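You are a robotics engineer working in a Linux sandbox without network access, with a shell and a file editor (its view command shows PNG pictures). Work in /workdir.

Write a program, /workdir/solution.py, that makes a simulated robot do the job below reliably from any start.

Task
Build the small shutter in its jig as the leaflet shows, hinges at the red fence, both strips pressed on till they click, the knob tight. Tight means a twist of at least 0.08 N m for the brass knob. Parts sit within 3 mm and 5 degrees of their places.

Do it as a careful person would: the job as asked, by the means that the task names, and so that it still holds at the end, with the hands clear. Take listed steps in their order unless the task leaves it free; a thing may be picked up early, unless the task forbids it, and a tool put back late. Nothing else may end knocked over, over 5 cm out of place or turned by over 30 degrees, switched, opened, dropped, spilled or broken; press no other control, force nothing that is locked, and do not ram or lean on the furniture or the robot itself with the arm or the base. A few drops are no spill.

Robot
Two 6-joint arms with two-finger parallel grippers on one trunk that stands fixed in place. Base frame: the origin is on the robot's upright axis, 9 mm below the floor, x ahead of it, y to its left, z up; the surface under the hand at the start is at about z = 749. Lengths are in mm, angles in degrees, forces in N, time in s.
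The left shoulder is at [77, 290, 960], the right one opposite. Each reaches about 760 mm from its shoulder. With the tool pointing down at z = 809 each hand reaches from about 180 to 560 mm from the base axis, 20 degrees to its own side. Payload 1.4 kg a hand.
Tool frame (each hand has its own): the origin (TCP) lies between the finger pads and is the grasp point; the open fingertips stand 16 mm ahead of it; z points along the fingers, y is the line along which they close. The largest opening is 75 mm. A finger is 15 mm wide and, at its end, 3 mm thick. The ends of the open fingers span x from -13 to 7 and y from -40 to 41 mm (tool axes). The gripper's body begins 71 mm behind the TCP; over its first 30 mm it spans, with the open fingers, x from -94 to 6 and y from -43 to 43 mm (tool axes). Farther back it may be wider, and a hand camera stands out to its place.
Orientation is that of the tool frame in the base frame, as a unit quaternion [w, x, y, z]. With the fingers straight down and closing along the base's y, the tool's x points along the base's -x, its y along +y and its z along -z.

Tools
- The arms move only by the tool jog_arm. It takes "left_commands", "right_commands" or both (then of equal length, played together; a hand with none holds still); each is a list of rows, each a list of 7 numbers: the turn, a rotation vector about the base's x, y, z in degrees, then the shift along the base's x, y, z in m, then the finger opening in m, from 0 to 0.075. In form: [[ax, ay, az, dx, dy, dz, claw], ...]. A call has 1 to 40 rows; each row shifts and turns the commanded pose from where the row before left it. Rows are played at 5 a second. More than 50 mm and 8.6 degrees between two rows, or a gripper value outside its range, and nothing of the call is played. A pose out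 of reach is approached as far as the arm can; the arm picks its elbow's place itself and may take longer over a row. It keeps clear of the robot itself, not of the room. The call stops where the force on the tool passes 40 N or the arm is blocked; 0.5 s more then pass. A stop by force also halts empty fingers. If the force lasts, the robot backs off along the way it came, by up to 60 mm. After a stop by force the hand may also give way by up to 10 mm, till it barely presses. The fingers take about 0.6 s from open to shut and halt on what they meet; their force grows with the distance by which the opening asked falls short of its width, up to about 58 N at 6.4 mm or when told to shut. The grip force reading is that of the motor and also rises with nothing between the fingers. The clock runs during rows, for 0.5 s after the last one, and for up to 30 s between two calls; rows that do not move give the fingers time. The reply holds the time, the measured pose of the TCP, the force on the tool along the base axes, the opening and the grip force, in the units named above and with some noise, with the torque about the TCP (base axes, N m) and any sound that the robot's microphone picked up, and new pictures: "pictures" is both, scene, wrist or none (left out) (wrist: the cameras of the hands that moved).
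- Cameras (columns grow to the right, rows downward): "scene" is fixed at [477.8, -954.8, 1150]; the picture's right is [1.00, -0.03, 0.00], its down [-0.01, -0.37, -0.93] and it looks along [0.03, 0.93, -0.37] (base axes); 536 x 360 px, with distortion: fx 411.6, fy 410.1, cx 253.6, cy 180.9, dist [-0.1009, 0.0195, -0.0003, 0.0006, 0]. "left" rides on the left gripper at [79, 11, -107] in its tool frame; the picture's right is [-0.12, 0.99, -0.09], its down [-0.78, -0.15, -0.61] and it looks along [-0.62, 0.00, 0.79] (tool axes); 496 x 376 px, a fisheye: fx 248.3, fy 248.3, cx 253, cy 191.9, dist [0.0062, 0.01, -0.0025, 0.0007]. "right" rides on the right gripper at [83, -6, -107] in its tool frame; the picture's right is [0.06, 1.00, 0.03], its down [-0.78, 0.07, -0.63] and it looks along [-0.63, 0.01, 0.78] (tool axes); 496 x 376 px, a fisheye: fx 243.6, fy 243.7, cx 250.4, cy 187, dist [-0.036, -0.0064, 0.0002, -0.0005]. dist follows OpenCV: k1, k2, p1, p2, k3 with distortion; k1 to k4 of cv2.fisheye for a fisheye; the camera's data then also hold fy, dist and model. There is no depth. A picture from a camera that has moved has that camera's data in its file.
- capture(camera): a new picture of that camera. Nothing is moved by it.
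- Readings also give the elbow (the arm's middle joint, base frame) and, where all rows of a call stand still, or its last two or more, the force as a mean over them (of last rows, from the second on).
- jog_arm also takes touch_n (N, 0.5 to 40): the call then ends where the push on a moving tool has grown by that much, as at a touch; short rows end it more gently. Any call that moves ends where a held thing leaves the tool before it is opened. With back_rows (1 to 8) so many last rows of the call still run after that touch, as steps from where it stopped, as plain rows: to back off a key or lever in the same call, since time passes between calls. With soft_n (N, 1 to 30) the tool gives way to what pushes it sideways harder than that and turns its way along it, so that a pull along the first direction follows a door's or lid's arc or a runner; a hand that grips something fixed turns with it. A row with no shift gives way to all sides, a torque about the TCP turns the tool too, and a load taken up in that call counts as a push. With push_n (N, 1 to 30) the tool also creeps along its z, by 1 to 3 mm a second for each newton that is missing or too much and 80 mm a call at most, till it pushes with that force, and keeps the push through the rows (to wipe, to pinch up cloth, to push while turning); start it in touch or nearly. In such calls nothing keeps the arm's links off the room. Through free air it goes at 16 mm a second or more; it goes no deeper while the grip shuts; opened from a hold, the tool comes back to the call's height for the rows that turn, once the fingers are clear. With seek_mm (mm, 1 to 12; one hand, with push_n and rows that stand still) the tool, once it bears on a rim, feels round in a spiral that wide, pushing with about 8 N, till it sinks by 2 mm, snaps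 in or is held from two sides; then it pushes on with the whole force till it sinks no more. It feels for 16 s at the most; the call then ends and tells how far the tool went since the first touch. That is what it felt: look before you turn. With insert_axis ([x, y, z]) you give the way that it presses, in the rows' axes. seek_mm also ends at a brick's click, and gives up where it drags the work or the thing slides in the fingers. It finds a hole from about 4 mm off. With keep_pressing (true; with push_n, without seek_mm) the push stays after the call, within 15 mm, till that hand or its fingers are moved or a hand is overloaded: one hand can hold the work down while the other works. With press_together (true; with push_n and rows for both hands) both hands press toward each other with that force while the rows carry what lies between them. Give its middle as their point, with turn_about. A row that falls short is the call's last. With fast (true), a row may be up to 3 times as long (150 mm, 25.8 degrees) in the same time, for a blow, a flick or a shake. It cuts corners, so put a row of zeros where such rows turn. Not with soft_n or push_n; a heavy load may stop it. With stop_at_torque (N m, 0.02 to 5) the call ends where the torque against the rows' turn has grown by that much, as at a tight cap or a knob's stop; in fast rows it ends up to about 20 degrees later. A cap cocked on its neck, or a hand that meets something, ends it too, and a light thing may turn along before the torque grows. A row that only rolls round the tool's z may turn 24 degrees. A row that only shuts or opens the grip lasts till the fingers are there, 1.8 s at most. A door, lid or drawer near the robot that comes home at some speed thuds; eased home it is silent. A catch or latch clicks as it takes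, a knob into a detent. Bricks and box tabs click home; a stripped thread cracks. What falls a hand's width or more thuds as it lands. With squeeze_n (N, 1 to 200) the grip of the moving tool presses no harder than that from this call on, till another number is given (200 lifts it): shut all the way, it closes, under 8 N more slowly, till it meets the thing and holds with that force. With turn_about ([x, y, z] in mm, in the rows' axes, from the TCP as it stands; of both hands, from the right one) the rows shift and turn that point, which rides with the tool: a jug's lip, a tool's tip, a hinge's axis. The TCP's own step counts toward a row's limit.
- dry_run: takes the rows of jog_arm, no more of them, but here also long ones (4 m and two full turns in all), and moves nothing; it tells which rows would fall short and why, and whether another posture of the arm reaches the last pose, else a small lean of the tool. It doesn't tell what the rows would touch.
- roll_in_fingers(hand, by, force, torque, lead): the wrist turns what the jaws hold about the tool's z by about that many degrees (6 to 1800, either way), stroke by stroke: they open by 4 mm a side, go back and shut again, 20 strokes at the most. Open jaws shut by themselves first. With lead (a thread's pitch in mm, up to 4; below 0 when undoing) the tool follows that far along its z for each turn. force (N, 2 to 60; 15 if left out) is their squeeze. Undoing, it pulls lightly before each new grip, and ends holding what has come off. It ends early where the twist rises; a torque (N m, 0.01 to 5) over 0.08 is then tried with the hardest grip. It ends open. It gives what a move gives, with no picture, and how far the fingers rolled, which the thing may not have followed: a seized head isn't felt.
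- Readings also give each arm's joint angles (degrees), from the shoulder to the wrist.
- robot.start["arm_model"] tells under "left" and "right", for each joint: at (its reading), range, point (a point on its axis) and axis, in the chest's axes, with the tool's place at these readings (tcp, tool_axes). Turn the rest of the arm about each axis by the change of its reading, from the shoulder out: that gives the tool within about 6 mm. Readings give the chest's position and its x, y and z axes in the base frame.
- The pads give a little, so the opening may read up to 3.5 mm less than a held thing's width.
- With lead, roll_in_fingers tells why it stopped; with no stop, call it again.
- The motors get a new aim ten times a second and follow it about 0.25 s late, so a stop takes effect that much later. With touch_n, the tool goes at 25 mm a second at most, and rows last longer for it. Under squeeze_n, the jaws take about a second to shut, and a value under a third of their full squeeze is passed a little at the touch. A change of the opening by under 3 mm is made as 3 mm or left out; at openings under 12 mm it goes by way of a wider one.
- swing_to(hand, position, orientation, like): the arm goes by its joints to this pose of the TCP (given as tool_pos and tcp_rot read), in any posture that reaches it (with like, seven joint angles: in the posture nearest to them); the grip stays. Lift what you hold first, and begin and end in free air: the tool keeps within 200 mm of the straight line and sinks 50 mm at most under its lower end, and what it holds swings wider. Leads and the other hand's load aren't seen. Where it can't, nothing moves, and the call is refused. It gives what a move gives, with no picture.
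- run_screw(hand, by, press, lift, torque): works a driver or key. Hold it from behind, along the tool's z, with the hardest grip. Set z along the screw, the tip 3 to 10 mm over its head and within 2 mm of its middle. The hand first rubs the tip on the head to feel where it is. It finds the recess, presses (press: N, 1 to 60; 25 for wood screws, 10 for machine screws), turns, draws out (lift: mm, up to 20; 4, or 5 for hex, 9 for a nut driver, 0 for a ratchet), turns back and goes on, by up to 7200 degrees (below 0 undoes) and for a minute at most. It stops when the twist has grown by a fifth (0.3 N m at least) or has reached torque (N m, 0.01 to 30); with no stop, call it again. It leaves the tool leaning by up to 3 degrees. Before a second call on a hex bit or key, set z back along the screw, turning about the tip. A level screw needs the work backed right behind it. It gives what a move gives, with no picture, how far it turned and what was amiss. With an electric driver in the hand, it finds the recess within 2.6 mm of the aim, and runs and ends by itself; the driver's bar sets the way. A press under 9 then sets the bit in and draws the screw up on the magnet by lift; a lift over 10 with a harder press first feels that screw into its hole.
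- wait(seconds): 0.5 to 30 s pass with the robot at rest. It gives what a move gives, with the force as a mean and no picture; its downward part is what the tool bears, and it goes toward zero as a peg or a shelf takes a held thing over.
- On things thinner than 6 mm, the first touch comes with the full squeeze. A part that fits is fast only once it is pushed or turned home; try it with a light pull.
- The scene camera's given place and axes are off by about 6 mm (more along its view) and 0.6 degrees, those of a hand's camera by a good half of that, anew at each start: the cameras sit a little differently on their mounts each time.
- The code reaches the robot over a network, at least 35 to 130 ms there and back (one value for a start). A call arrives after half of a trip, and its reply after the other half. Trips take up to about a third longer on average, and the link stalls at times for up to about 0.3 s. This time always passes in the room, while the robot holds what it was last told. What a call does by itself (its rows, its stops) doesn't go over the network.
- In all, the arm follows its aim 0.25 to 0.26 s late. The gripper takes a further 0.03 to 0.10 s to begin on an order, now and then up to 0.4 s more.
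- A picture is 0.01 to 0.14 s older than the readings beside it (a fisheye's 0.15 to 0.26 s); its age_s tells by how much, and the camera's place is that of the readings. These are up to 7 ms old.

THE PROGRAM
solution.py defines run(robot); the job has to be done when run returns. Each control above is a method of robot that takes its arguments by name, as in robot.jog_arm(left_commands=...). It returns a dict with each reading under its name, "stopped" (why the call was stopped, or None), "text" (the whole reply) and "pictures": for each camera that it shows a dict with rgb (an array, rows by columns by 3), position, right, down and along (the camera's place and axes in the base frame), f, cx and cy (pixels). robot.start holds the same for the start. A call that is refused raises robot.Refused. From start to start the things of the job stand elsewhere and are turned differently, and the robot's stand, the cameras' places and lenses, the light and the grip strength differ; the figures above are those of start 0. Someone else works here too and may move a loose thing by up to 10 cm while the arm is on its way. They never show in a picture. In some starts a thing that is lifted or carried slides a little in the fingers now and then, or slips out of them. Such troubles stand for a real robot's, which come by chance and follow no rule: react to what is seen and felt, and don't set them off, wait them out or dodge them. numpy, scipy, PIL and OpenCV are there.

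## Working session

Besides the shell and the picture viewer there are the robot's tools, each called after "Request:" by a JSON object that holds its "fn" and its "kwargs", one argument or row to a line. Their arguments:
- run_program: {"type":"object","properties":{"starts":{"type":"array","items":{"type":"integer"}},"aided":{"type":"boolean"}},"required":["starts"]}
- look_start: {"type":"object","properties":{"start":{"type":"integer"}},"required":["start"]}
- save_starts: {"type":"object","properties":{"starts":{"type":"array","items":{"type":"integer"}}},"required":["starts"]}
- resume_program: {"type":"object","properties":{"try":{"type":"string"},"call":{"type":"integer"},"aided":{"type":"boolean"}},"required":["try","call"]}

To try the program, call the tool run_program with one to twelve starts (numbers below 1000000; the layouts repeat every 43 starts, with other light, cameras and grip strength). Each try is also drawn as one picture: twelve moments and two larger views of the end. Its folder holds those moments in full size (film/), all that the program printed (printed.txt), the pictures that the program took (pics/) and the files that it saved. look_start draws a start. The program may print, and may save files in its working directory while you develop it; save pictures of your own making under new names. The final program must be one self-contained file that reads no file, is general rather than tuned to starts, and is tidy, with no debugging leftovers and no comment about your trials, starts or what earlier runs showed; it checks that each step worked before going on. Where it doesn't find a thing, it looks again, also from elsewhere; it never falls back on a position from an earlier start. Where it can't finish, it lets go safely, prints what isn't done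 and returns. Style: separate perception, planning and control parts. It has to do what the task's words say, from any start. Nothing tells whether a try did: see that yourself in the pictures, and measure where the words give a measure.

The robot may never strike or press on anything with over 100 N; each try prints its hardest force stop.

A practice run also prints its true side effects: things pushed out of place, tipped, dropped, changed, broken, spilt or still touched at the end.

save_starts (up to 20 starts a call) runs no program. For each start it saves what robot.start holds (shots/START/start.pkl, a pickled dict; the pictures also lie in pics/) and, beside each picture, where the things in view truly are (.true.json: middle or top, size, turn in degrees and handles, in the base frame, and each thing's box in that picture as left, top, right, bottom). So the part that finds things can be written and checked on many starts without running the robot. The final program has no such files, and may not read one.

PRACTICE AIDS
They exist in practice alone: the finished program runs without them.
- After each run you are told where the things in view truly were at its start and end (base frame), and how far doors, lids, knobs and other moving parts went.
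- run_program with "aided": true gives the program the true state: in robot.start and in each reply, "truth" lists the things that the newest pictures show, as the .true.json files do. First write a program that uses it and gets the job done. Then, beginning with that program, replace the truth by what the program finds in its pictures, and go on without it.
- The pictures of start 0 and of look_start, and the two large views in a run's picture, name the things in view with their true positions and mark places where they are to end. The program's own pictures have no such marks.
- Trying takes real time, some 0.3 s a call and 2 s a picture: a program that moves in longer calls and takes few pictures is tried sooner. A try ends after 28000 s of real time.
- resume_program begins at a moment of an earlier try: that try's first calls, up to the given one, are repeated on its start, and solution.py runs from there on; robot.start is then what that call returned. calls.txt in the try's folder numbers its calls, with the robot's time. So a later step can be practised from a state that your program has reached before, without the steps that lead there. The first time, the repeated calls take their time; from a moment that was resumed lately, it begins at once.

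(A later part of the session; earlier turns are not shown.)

View /workdir/view/o.png

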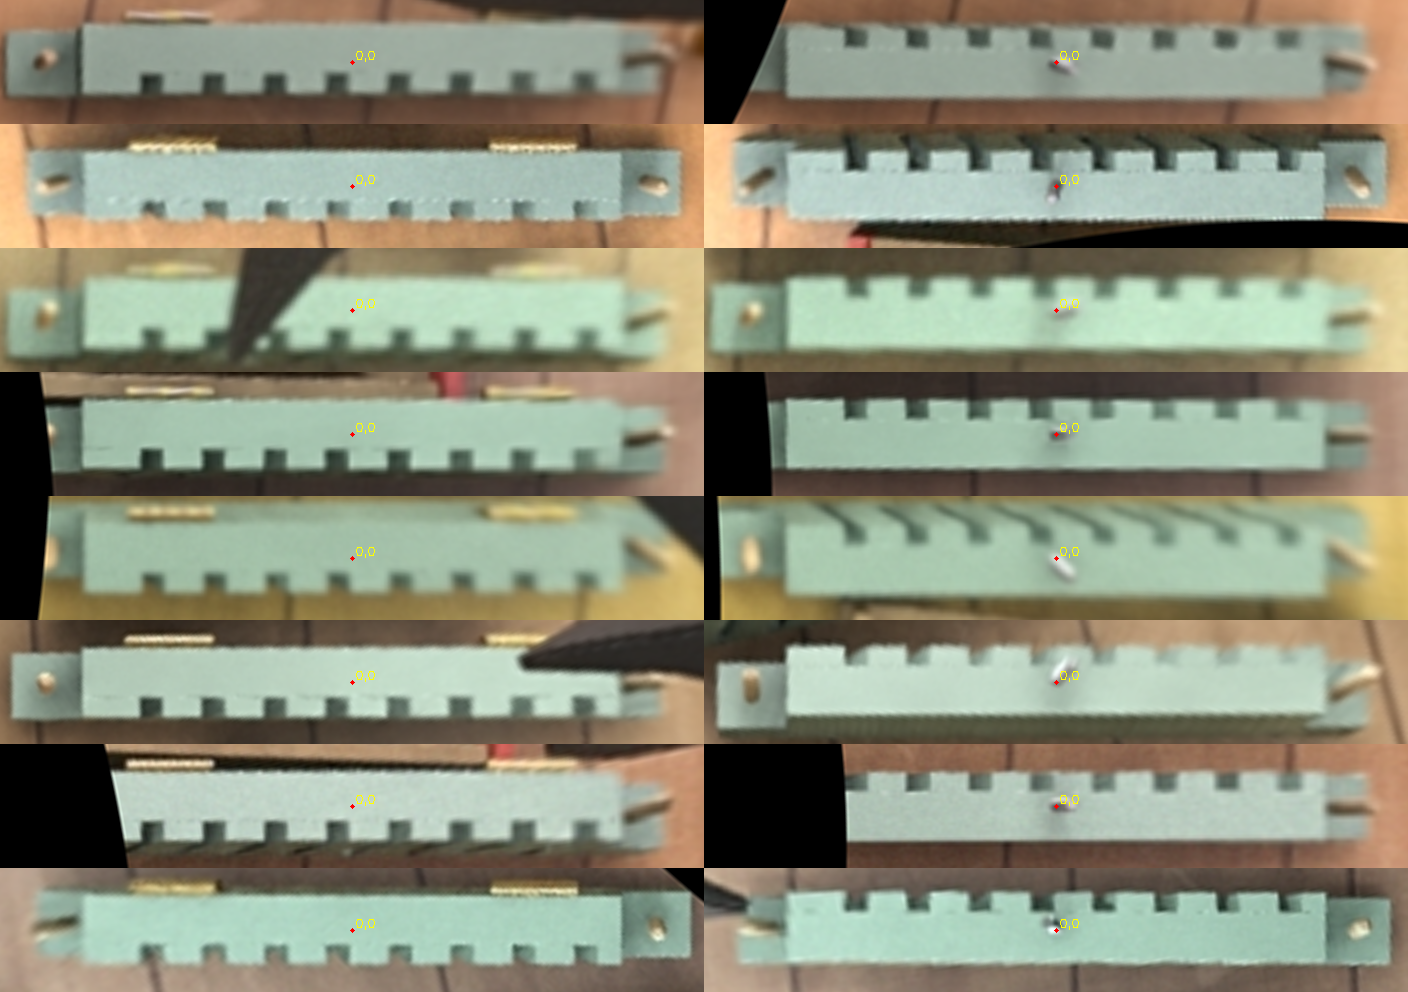

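```bash
cd /workdir && wc src/* && cat src/a_geometry.py src/b_perception.py
```

```text
   370   2061  16293 src/a_geometry.py
   482   2874  25509 src/b_perception.py
   246   1533  13707 src/c_finder.py
   158    927   8278 src/d_planning.py
   387   2527  21430 src/e_transfer.py
   142    910   7561 src/f_control.py
   121    512   5629 src/g_survey.py
   310   1625  15765 src/h_handling.py
   100    434   4337 src/i_job.py
  2316  13403 118509 total
"""Builds the small shutter in its jig: stiles, cross rails, slats, strips, knob.

Parts of this file: geometry, perception, planning, control, and the job itself.
Lengths are in mm and angles in degrees. A pose is a 4 x 4 matrix, a twist is a shift and a rotation vector.
"""
import itertools
from types import SimpleNamespace

import cv2
import numpy as np
from scipy.spatial import ConvexHull
from scipy.spatial.transform import Rotation

HANDS = ('left', 'right')
OTHER = {'left': 'right', 'right': 'left'}
OPEN = 75.0

# ======================================================================================================================
# Geometry: poses, the arms' kinematics and the shapes of things
# ======================================================================================================================


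def shift(x=0.0, y=0.0, z=0.0):
    x, y, z = np.broadcast_arrays(x, y, z)
    pose = np.zeros(x.shape + (4, 4)) + np.eye(4)
    pose[..., 0, 3], pose[..., 1, 3], pose[..., 2, 3] = x, y, z
    return pose


def turn(axis, angle):
    angle = np.radians(angle)
    i, j = {'x': (1, 2), 'y': (2, 0), 'z': (0, 1)}[axis]
    pose = np.zeros(np.shape(angle) + (4, 4)) + np.eye(4)
    pose[..., i, i] = pose[..., j, j] = np.cos(angle)
    pose[..., j, i] = np.sin(angle)
    pose[..., i, j] = -pose[..., j, i]
    return pose


def inv(pose):
    return np.linalg.inv(pose)


def norm(vectors):
    return np.linalg.norm(vectors, axis=-1)


def unit(vectors):
    return vectors / (norm(vectors)[..., None] + 1e-12)


def apply(pose, points):
    return np.asarray(points) @ pose[:3, :3].T + pose[:3, 3]


def from_twist(twist):
    pose = shift(*twist[:3])
    pose[:3, :3] = Rotation.from_rotvec(twist[3:], degrees=True).as_matrix()
    return pose


def to_twist(pose):
    return np.r_[pose[:3, 3], Rotation.from_matrix(pose[:3, :3]).as_rotvec(degrees=True)]


def adjoint(pose):
    """Carries a twist from a frame into that frame's parent."""
    matrix = np.zeros((6, 6))
    matrix[:3, :3] = matrix[3:, 3:] = pose[:3, :3]
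    matrix[:3, 3:] = np.radians(np.cross(pose[:3, 3], pose[:3, :3].T).T)
    return matrix


SHOULDER = {'left': np.array([60.0, 300.0, 959.8]), 'right': np.array([60.0, -300.0, 959.8])}
SHOULDER_OUT, UPPER_ARM, FOREARM, ELBOW_OUT, WRIST = 20.0, 264.0, 245.0, 60.0, 73.7
TOOL = np.array([44.0, 0.0, 166.4])
JOINT_AXES = 'zyyyxz'
LINKS = [shift(SHOULDER_OUT), shift(z=UPPER_ARM), shift(-ELBOW_OUT, 0, FOREARM), shift(z=WRIST), shift(), shift(*TOOL)]
JOINT_LOW = np.array([-100.0, -40.0, 22.0, -85.0, -85.0, -115.0])
JOINT_HIGH = np.array([100.0, 110.0, 139.0, 85.0, 85.0, 115.0])


def joint_frames(hand, joints):
    """The frames of the six joints and, last, of the tool."""
    frames = [shift(*SHOULDER[hand])]
    for k, axis in enumerate(JOINT_AXES):
        frames.append(frames[-1] @ turn(axis, joints[..., k]) @ LINKS[k])
    return frames


def forward(hand, joints):
    return joint_frames(hand, np.asarray(joints, float))[-1]


def backward(hand, tool):
    """Joint angles for one or many tool poses; NaN where the arm is too short."""
    wrist = tool[..., :3, 3] - tool[..., :3, :3] @ TOOL - SHOULDER[hand]
    swing = np.arctan2(wrist[..., 1], wrist[..., 0])
    axes = turn('z', -np.degrees(swing)) @ tool
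    pitch = np.arctan2(axes[..., 0, 2], axes[..., 2, 2]) % (2 * np.pi)
    out = norm(wrist[..., :2]) - SHOULDER_OUT - WRIST * np.sin(pitch)
    up = wrist[..., 2] - WRIST * np.cos(pitch)
    lower = np.hypot(FOREARM, ELBOW_OUT)
    cosine = (out ** 2 + up ** 2 - UPPER_ARM ** 2 - lower ** 2) / (2 * UPPER_ARM * lower)
    bend = np.arccos(np.where(np.abs(cosine) <= 1, cosine, np.nan))
    lift = np.arctan2(out, up) - np.arctan2(lower * np.sin(bend), UPPER_ARM + lower * cosine)
    elbow = bend + np.arctan2(ELBOW_OUT, FOREARM)
    side = np.arcsin(np.clip(-axes[..., 1, 2], -1, 1))
    roll = np.arctan2(axes[..., 1, 0], axes[..., 1, 1])
    return np.degrees(np.stack([swing, lift, elbow, pitch - lift - elbow, side, roll], -1))


def joint_room(joints):
    """Degrees left to the nearest joint limit; below zero for a posture that the arm can't take."""
    return np.nan_to_num(np.minimum(joints - JOINT_LOW, JOINT_HIGH - joints).min(-1), nan=-99.0)


def joint_twists(frames):
    """The twist in the base frame that one degree of each joint makes."""
    return np.array([adjoint(frame)[:, 3 + 'xyz'.index(axis)] for frame, axis in zip(frames, JOINT_AXES)]).T


def weight_torques(frames):
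    """Roughly the torque in N m that the arm's own weight puts on each joint."""
    at = np.array([frame[:3, 3] for frame in frames])
    centres = np.vstack([(at[1:4] + at[2:5]) / 2, apply(frames[6], [[-44, 0, -136], [-30, 0, -90]])])
    weights = 9.81e-3 * np.array([1.2, 1.0, 0.45, 0.4, 0.8])
    torques = np.zeros(6)
    for k in range(1, 6):
        lever = weights[k - 1:] @ (centres[k - 1:] - at[k])
        torques[k] = frames[k][:2, 'xyz'.index(JOINT_AXES[k])] @ [-lever[1], lever[0]]
    return torques


WOOD, GREEN, RED, BRASS, STEEL, PAPER, DARK = range(7)
LIGHTNESS = np.array([0.0, 0.15, -0.3, 0.0, 0.0, 0.3, -1.5])
COOLNESS = np.array([-0.4, 0.12, -1.0, -0.6, 0.0, -0.03, 0.0])


class Shape:
    """A union of convex pieces, with sample points along the edges that a camera can see."""

    def __init__(self, half=(0, 0, 0)):
        self.half = np.array(half, float)
        self.corners, self.faces, self.material, self.creased, self.samples = [], [], [], [], []

    def hull(self, corners, material, creased=True):
        corners = np.array(list(corners), float)
        self.corners.append(corners)
        self.faces.append(np.unique(ConvexHull(corners).equations.round(5), axis=0))
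        self.material.append(material)
        self.creased.append(creased)

    def box(self, xs, ys, zs, material, creased=True):
        self.hull(itertools.product(xs, ys, zs), material, creased)

    def line(self, start, end, radius=0.0, material=-1):
        """Sample rows: point, tangent, radius of a rounded edge, material to one side (for holes), length."""
        start, end = np.array(start, float), np.array(end, float)
        length = norm(end - start)
        count = max(1, int(length / np.clip(length / 8, 3, 7)))
        points = start + np.outer((np.arange(count) + 0.5) / count, end - start)
        return np.c_[points, np.tile([*unit(end - start), radius, material, length], (count, 1))]

    def rounded(self, start, end, radius):
        self.samples += [self.line(start, end, radius), self.line(end, start, radius)]

    def rod(self, start, end, radius, material, outlined=True):
        across = np.linalg.svd([np.subtract(end, start)])[2][1:]
        ring = radius * turn('z', np.arange(8) * 45.0)[:, :2, 0] @ across
        self.hull(np.vstack([ring + start, ring + end]), material, creased=False)
        if outlined:
            self.rounded(start, end, radius)

    def hole(self, x, radius):
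        for ring, z in itertools.product(turn('z', np.arange(10) * 36.0), (0, 2 * self.half[2])):
            tangent = ring[:3, 1] if z else -ring[:3, 1]
            self.samples.append([[*(ring[:3, 0] * radius + [x, 0, z]), *-tangent, 0, DARK, 2 * radius]])

    def finish(self):
        """Finds the creases and puts the origin in the middle of the main body."""
        most = max(len(faces) for faces in self.faces)
        self.planes = np.array([np.resize(faces, (most, 4)) for faces in self.faces], np.float32)
        for corners, faces in itertools.compress(zip(self.corners, self.faces), self.creased):
            for one, two in itertools.combinations(faces, 2):
                ends = corners[np.abs(np.c_[corners, np.ones(len(corners))] @ np.c_[one, two]).max(1) < 0.01]
                if len(ends) == 2:
                    rows = self.line(*ends)
                    for a, b in ((one[:3], two[:3]), (two[:3], one[:3])):
                        beyond = 0.3 * unit(b - (a @ b) * a) - 0.03 * a
                        rows = rows[self.distance(rows[:, :3] + beyond) > 0]
                    self.samples.append(rows)
        middle = np.array([0, 0, self.half[2]])
        self.samples = np.vstack(self.samples)
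        self.samples[:, :3] -= middle
        self.corners = [corners - middle for corners in self.corners]
        self.planes[..., 3] += self.planes[..., :3] @ middle
        self.material = np.array(self.material)
        self.points = np.vstack(self.corners + [self.samples[:, :3]])
        self.low, self.high = self.points.min(0), self.points.max(0)
        return self

    def distance(self, points):
        """Signed distance of points from the shape, a little short near corners."""
        return (self.planes[..., :3] @ points.T.astype(np.float32) + self.planes[..., 3:]).max(1).min(0)

    def cast(self, origin, rays):
        """Which of the rays hit the shape, how far along, on which piece and on a face with which normal."""
        rays = np.where(rays == 0, 1e-9, rays)
        ends = (np.array([self.low, self.high]) - origin)[:, None] / rays
        index = np.flatnonzero(np.maximum(ends.min(0).max(1), 0) < ends.max(0).min(1))
        rate = self.planes[..., :3] @ rays[index].T.astype(np.float32) + np.float32(1e-12)
        along = -(self.planes @ np.r_[origin, 1]).astype(np.float32)[..., None] / rate
        entries = np.where(rate < 0, along, -np.inf)
        entry = entries.max(1)
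        entry[(entry < 0) | (entry > np.where(rate > 0, along, np.inf).min(1))] = np.inf
        hit = np.flatnonzero(np.isfinite(entry.min(0)))
        piece = entry.argmin(0)[hit]
        return index[hit], entry[piece, hit], piece, self.planes[piece, entries[piece, :, hit].argmax(1), :3]


# The kit at its nominal size. Long parts lie along their x. The jig's y points to the red fence.
JIG_FLOOR, JIG_RIM = 10.0, 19.8
STILE_Y, STILE_TOP, LAP_TOP, DOWEL_X, DOWEL_TOP, STUD_TOP = 81.4, 29.8, 14.2, 138.65, 35.7, 45.5
SLOT_MOUTHS = -90.85 + 28.11 * np.arange(8)
SLOT_LEAN, SLAT_LEAN, KNOB_THREAD = 28.0, 33.0, 4.0
RACK_PITCH, RACK_FLOOR, REST_TOP = 30.2, 5.7, 13.0


def stile_shape(hinged):
    shape = Shape((155, 15.5, STILE_TOP / 2))
    inner = -1 if hinged else 1
    slotted = (6.7 * inner, 15.5 * inner)
    shape.box((-122.1, 122.1), (-15.5 * inner, slotted[0]), (0, STILE_TOP), GREEN)
    shape.box((-122.1, 122.1), slotted, (0, 3.5), GREEN)
    slope = np.tan(np.radians(SLOT_LEAN))
    walls = [[(-122.1, 3.5), (-122.1, STILE_TOP)]]
    for mouth, side in itertools.product(SLOT_MOUTHS, (-1, 1)):
        walls.append([(mouth + side * width - slope * depth, STILE_TOP - depth)
                      for width, depth in ((5.3, 0), (3.25, 5.5), (3.25, STILE_TOP - 3.5))])
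    walls.append([(122.1, 3.5), (122.1, STILE_TOP)])
    for left, right in zip(walls[::2], walls[1::2]):
        shape.hull([(x, y, z) for x, z in left + right for y in slotted], GREEN)
    for end in (-1, 1):
        shape.box((122.1 * end, 155 * end), (-15.5, 15.5), (0, LAP_TOP), GREEN)
        shape.rod((DOWEL_X * end, 0, LAP_TOP), (DOWEL_X * end, 0, DOWEL_TOP - 1), 3.8, WOOD)
< truncated lines 281-628 >
...()])
        self.bench = points[ConvexHull(points[:, :2]).vertices]

    # ---- the filter

    def enrol(self, node, spread):
        block = slice(len(self.doubt), len(self.doubt) + len(spread))
        self.doubt = np.pad(self.doubt, (0, len(spread)))
        self.doubt[block, block] = np.diag(np.square(spread))
        self.nodes.append(node)
        return block

    def nudge(self, change):
        self.scale += change[0]
        for node in self.nodes:
            if change[node.block].any():
                node.nudge(change[node.block])

    def save(self):
        return self.scale, self.doubt.copy(), [dict(vars(node)) for node in self.nodes]

    def restore(self, saved):
        self.scale, self.doubt = saved[0], saved[1].copy()
        for node, fields in zip(self.nodes, saved[2]):
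            vars(node).update(fields)

    def put(self, thing, parent, local, spread):
        """Believes a thing to be at this pose in its parent; the spread is given along the thing's own axes."""
        thing.parent, thing.local, thing.found = parent, local, True
        grows = local[:3, 3] * ([0, 0, 1] if parent is self.table else isinstance(parent, Thing))
        relation = np.zeros((6, len(self.doubt)))
        relation[:3, 0] = grows @ local[:3, :3] / self.scale
        self.relate(thing, relation)
        self.loosen(thing, spread)

    def relate(self, thing, relation):
        self.doubt[thing.block] = relation @ self.doubt
        self.doubt[:, thing.block] = self.doubt @ relation.T

    def loosen(self, thing, spread, frame=None):
        """Allows that a thing has moved by about this much, along its own axes or those of the given frame."""
        motion = np.diag(spread) if frame is None else adjoint(inv(thing.pose) @ frame) * spread
        self.doubt[thing.block, thing.block] += motion @ motion.T

    def attach(self, thing, parent):
        """Lets a thing ride with another parent from where it is."""
        self.relate(thing, adjoint(inv(thing.pose)) @ (thing.twists() - parent.twists()))
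        thing.parent, thing.local = parent, inv(parent.pose) @ thing.pose

    def relabel(self, thing, symmetry):
        """Describes a thing by another of its frames that look alike."""
        self.relate(thing, adjoint(inv(symmetry)) @ np.eye(len(self.doubt))[thing.block])
        thing.local = thing.local @ symmetry

    def spread(self, thing, other):
        """The standard deviation of a thing's pose against another frame, along the thing's axes."""
        relation = adjoint(inv(thing.pose)) @ (thing.twists() - other.twists())
        return np.sqrt(np.abs(np.diag(relation @ self.doubt @ relation.T)))

    def constrain(self, thing, parent, local, spread):
        """Takes in that a thing must be about at this pose in the given frame."""
        relation = adjoint(inv(thing.pose)) @ (thing.twists() - parent.twists())
        gain = self.doubt @ relation.T @ inv(relation @ self.doubt @ relation.T + np.diag(np.square(spread)))
        self.nudge(gain @ to_twist(inv(thing.pose) @ parent.pose @ local))
        self.doubt -= gain @ relation @ self.doubt

    # ---- what a picture should show

    def enter(self, view):
        """Sets the arms as they were for this view and gives the pose of its camera."""
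        for hand in HANDS:
            self.tools[hand].follow(view.joints[hand], view.gaps[hand])
        camera = self.cameras[view.hand].pose
        if view.clear is None:
            bodies = self.tools[view.hand].bodies()[:3] + self.tools[OTHER[view.hand]].bodies() + [(CHEST, shift())]
            view.clear = self.lenses[view.hand].clear_field([(shape, inv(camera) @ pose) for shape, pose in bodies])
        return camera

    def cast(self, origin, rays):
        """What each ray meets first: how far along, which material and the normal there."""
        depth = (self.table.pose[2, 3] - origin[2]) / np.minimum(rays[:, 2], -1e-6)
        material, normal = np.full(len(rays), WOOD), np.tile([0.0, 0, 1], (len(rays), 1))
        for thing in self.known():
            shape, pose = thing.body()
            back = inv(pose)
            index, along, piece, facing = shape.cast(apply(back, origin), rays @ back[:3, :3].T)
            nearer = along < depth[index]
            index = index[nearer]
            depth[index], material[index] = along[nearer], shape.material[piece[nearer]]
            normal[index] = unit(facing[nearer] @ pose[:3, :3].T)
        return depth, material, normal

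    def edges_at(self, hand, points, tangents):
        """Pixels and pixel normals of edge points in the camera frame, and how the pixels move with a twist there."""
        lens = self.lenses[hand]
        pixels = lens.project(points)
        slide = np.stack([lens.project(points + step) - pixels for step in 0.01 * np.eye(3)], -1) * 100
        direction = np.einsum('nij,nj->ni', slide, tangents)
        spin = np.radians(np.cross(points[:, None], slide))
        return pixels, unit(direction)[:, ::-1] * [-1, 1], np.concatenate([slide, spin], -1)

    def outline(self, view, things, short=True):
        """The samples of the things' edges that should show in a view, and the step in tone to expect at each."""
        camera = self.enter(view)
        eye, rows = camera[:3, 3], []
        for number, thing in enumerate(things):
            pose, samples = inv(camera) @ thing.pose, thing.shape.samples
            rows.append(np.c_[apply(pose, samples[:, :3] * self.scale), samples[:, 3:6] @ pose[:3, :3].T,
                              samples[:, 6:], samples[:, :3] @ pose[:3, :3].T, np.full(len(samples), number)])
        rows = np.vstack(rows)
        across = np.cross(rows[:, 3:6], unit(rows[:, :3]))
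        rows[:, :3] += self.scale * rows[:, 6:7] * unit(across)
        in_view = resample(view.clear, self.lenses[view.hand].project(rows[:, None, :3]), cv2.INTER_NEAREST)[:, 0]
        rows = rows[(in_view > 0) & (norm(across) > 0.3) & (norm(rows[:, :3]) < 620) & (short | (rows[:, 8] > 40))]
        rays = rows[:, :3] @ camera[:3, :3].T
        rows = rows[(1 - self.cast(eye, rays)[0]) * norm(rays) < 0.8 + rows[:, 6]]

        points, count = rows[:, :3], len(rows)
        pixels, normal, motion = self.edges_at(view.hand, points, rows[:, 3:6])
        aside = unit(np.cross(rows[:, 3:6], points))
        aside *= 2.2 / np.einsum('ni,nij,nj->n', normal, motion[..., :3], aside)[:, None]
        rays = np.vstack([points - aside, points + aside]) @ camera[:3, :3].T
        depth, material, facing = self.cast(eye, rays)
        away = (depth[:, None] * rays).reshape(2, count, 3) - points @ camera[:3, :3].T
        material, facing = material.reshape(2, count), facing.reshape(2, count, 3)
        adjoins = (np.abs((away * facing).sum(-1)) < 0.2 + rows[:, 6] + (rows[:, 8] < 2.5)) & (norm(away) < 25)
        is_hole = rows[:, 7] >= 0
        material[1, is_hole & (material[1] == GREEN)] = DARK
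        light = LIGHTNESS[material] + 0.7 * facing[..., 2].clip(0) - 0.25 * ~adjoins
        lighter, cooler = light[1] - light[0], COOLNESS[material[1]] - COOLNESS[material[0]]
        tone = (np.abs(cooler) > 0.3).astype(int)
        step = np.where(tone, cooler, lighter)
        in_front = ~adjoins & (depth.reshape(2, count) < 1) & (facing[..., 2] < 0.99)
        shiny = (material == BRASS).sum(0) == 1
        use = adjoins.any(0) & ((np.abs(step) > 0.17) | shiny) & ~in_front.any(0) & (material != BRASS).any(0)
        tone[shiny], step[shiny] = 0, 0
        use &= ~((rows[:, 6] > 0) & adjoins.all(0) & (material[0] == material[1]))

        owner = rows[:, 12].astype(int)
        moves = np.zeros((count, 2, 6 * len(things) + 2))
        for number in range(len(things)):
            moves[owner == number, :, 6 * number:6 * number + 6] = motion[owner == number]
        moves[..., -2] = np.einsum('nij,nj->ni', motion[..., :3], rows[:, 9:12])
        moves[..., -1] = normal * -np.sign(lighter)[:, None]
        return SimpleNamespace(pixels=pixels[use], normal=normal[use], moves=moves[use], tone=tone[use],
                               sense=np.sign(step[use]), owner=owner[use], short=rows[use, 8] < 40,
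                               trust=np.where((adjoins & (facing[..., 2] > 0.9) & (material != WOOD)).any(0), 1, 0.4)[use])

    # ---- fitting it to the picture

    def align_roughly(self, view, edges, prior):
        """Searches the uncertain directions at random, on blurred pictures, for the best overlay of the edges."""
        values, vectors = np.linalg.eigh(prior)
        root = vectors * np.sqrt(values.clip(0))
        some = self.random.permutation(len(edges.pixels))[:350]
        moves = edges.moves[some] @ root
        normal = edges.normal[some]
        if np.percentile(norm(np.einsum('ni,nik->nk', normal, moves)), 97) < 1.5:
            return np.zeros(len(prior))
        modes = np.linalg.svd(moves.reshape(-1, len(prior)), full_matrices=False)[2][:6]
        moves, sense = moves @ modes.T, edges.sense[some, None]
        mean, scatter, limit = np.zeros(len(modes)), 1.5 * np.eye(len(modes)), np.array(view.clear.shape[::-1]) - 1
        for blur, count in ((3.5, 900), (2.5, 400), (1.7, 300), (1.2, 200), (1.0, 200)):
            tries = np.vstack([mean, 0 * mean, self.random.multivariate_normal(mean, scatter, count)])
            u, v = np.clip(edges.pixels[some, :, None] + moves @ tries.T + 0.5, 0, limit[:, None]).astype(int).swapaxes(0, 1)
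            steps = np.einsum('nti,ni->nt', view.slopes(blur)[edges.tone[some, None], v, u], normal)
            steps = np.where(sense, steps * sense, np.abs(steps))
            fit = np.where(view.clear[v, u], np.tanh(steps.clip(0) / 0.25), 0.3) * (1 + edges.tone[some, None])
            best = tries[np.argsort(0.004 * norm(tries) ** 2 - fit.mean(0))[:count // 25]]
            mean, scatter = best[:3].mean(0), 1.2 * np.cov(best.T) + 0.1 * scatter
        return root @ modes.T @ best[0]

    @staticmethod
    def align_finely(view, edges, prior, drawn_at, guess):
        """Robust least squares on the edges. Gives their information, its vector and which samples were seen."""
        rates = np.einsum('ni,nik->nk', edges.normal, edges.moves)
        offsets, strength = view.steps_across(edges, edges.pixels + edges.moves @ (guess - drawn_at))
        offsets += (rates @ guess)[:, None]
        every = np.arange(len(rates))
        for width in (2.5, 2.0, 1.5, 1.2, 1.0, 0.8, 0.8):
            miss = offsets - (rates @ guess)[:, None]
            choice = (strength * np.exp(-0.5 * (miss / (width + 0.5)) ** 2)).argmax(1)
            miss = np.where(strength[every, choice] > 0, miss[every, choice], 99)
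            weight = edges.trust * (strength[every, choice] / 0.1).clip(0, 1) / (1 + (miss / width) ** 2) ** 2
            seen = np.exp(-(miss / 1.2) ** 4)
            if width < 1:
                weight *= (np.bincount(edges.owner, seen) > 0.35 * np.bincount(edges.owner) + 2)[edges.owner]
            weighted = rates.T * weight / (0.7 * width) ** 2
            information, vector = weighted @ rates, weighted @ offsets[every, choice]
            guess = prior @ np.linalg.solve(np.eye(len(prior)) + information @ prior, vector)
        return information, vector, seen

    def absorb(self, view, draw, relation, noise):
        """One filter update from the edges that draw() predicts; relation ties their motion to the state."""
        prior = relation @ self.doubt @ relation.T + noise
        change = np.zeros(len(self.doubt))
        for attempt in range(3):
            edges = draw()
            if len(edges.pixels) < 6:
                self.nudge(-change)
                return edges, np.zeros(len(edges.pixels))
            drawn_at = relation @ change
            guess = drawn_at if attempt else self.align_roughly(view, edges, prior)
            information, vector, seen = self.align_finely(view, edges, prior, drawn_at, guess)
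            gain = self.doubt @ relation.T @ inv(np.eye(len(prior)) + information @ prior)
            self.nudge(gain @ vector - change)
            change = gain @ vector
            if np.abs(edges.moves @ (relation @ change - drawn_at)).max() < 2.5:
                break
        self.doubt -= gain @ information @ relation @ self.doubt
        self.doubt = (self.doubt + self.doubt.T) / 2
        return edges, seen

    def track(self, view, things, short=True):
        """Corrects the belief by the outlines of these things in a view, and tells how well each matched."""
        camera = self.enter(view)
        size = 6 * len(things) + 2
        relation, noise = np.zeros((size, len(self.doubt))), np.zeros((size, size))
        relation[-2, 0], noise[-1, -1] = 1, 0.25 ** 2
        camera_twists = self.cameras[view.hand].twists()
        for number, thing in enumerate(things):
            block = slice(6 * number, 6 * number + 6)
            relation[block] = adjoint(inv(camera)) @ (thing.twists() - camera_twists)
            seen_as = inv(camera) @ thing.pose
            blur = (0.1 + norm(seen_as[:3, 3]) / 1500) * MODEL_ROUGHNESS.get(thing.kind, 1)
            motion = adjoint(seen_as) * blur * np.r_[1, 1, 1, 40 / thing.half[[1, 0, 0]].clip(12)]
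            noise[block, block] = motion @ motion.T
        edges, seen = self.absorb(view, lambda: self.outline(view, things, short), relation, noise)
        matches = {}
        for number, thing in enumerate(things):
            long, short = (edges.owner == number) & ~edges.short, (edges.owner == number) & edges.short
            matches[thing] = Match((long.sum(), seen[long].sum(), short.sum(), seen[short].sum()))
        return matches

    def calibrate_mount(self, view):
        """Finds where the camera sits on the hand from the outline of the open fingers."""
        self.enter(view)
        camera, half_gap = self.cameras[view.hand], view.gaps[view.hand] / 2
        rows = np.vstack([Shape().line(a, b) for a, b in zip(FINGER_OUTLINE, FINGER_OUTLINE[1:])])
        points, tangents = rows[:, :3] + [0, half_gap, 0], rows[:, 3:6]
        points, tangents = np.r_[points, points * [1, -1, 1]], np.r_[tangents, tangents * [-1, 1, -1]]
        ones = np.ones(len(points), int)

        def draw():
            back = inv(camera.local)
            pixels, normal, moves = self.edges_at(view.hand, apply(back, points), tangents @ back[:3, :3].T)
            return SimpleNamespace(pixels=pixels, normal=normal, moves=moves, tone=0 * ones, sense=ones,
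                                   owner=0 * ones, trust=2 * ones)

        view.clear = np.ones_like(view.clear)
        self.absorb(view, draw, -np.eye(len(self.doubt))[camera.block], np.diag([0.02, 0.02, 0.1, 0, 0, 0]))
        view.clear = None
        on_fingers = [(6, y, z) for y in range(-30, 31, 10) for z in (-74, -78, -82)]
        self.grey[view.hand] = self.lenses[view.hand].project(apply(inv(camera.local), on_fingers))


SHARED_SWING_ERROR = 1.4
MODEL_ROUGHNESS = {'jig': 2, 'knob': 3, 'rack': 6}
FITTINGS = ('jig', 'rack', 'rest', 'leaflet')
```

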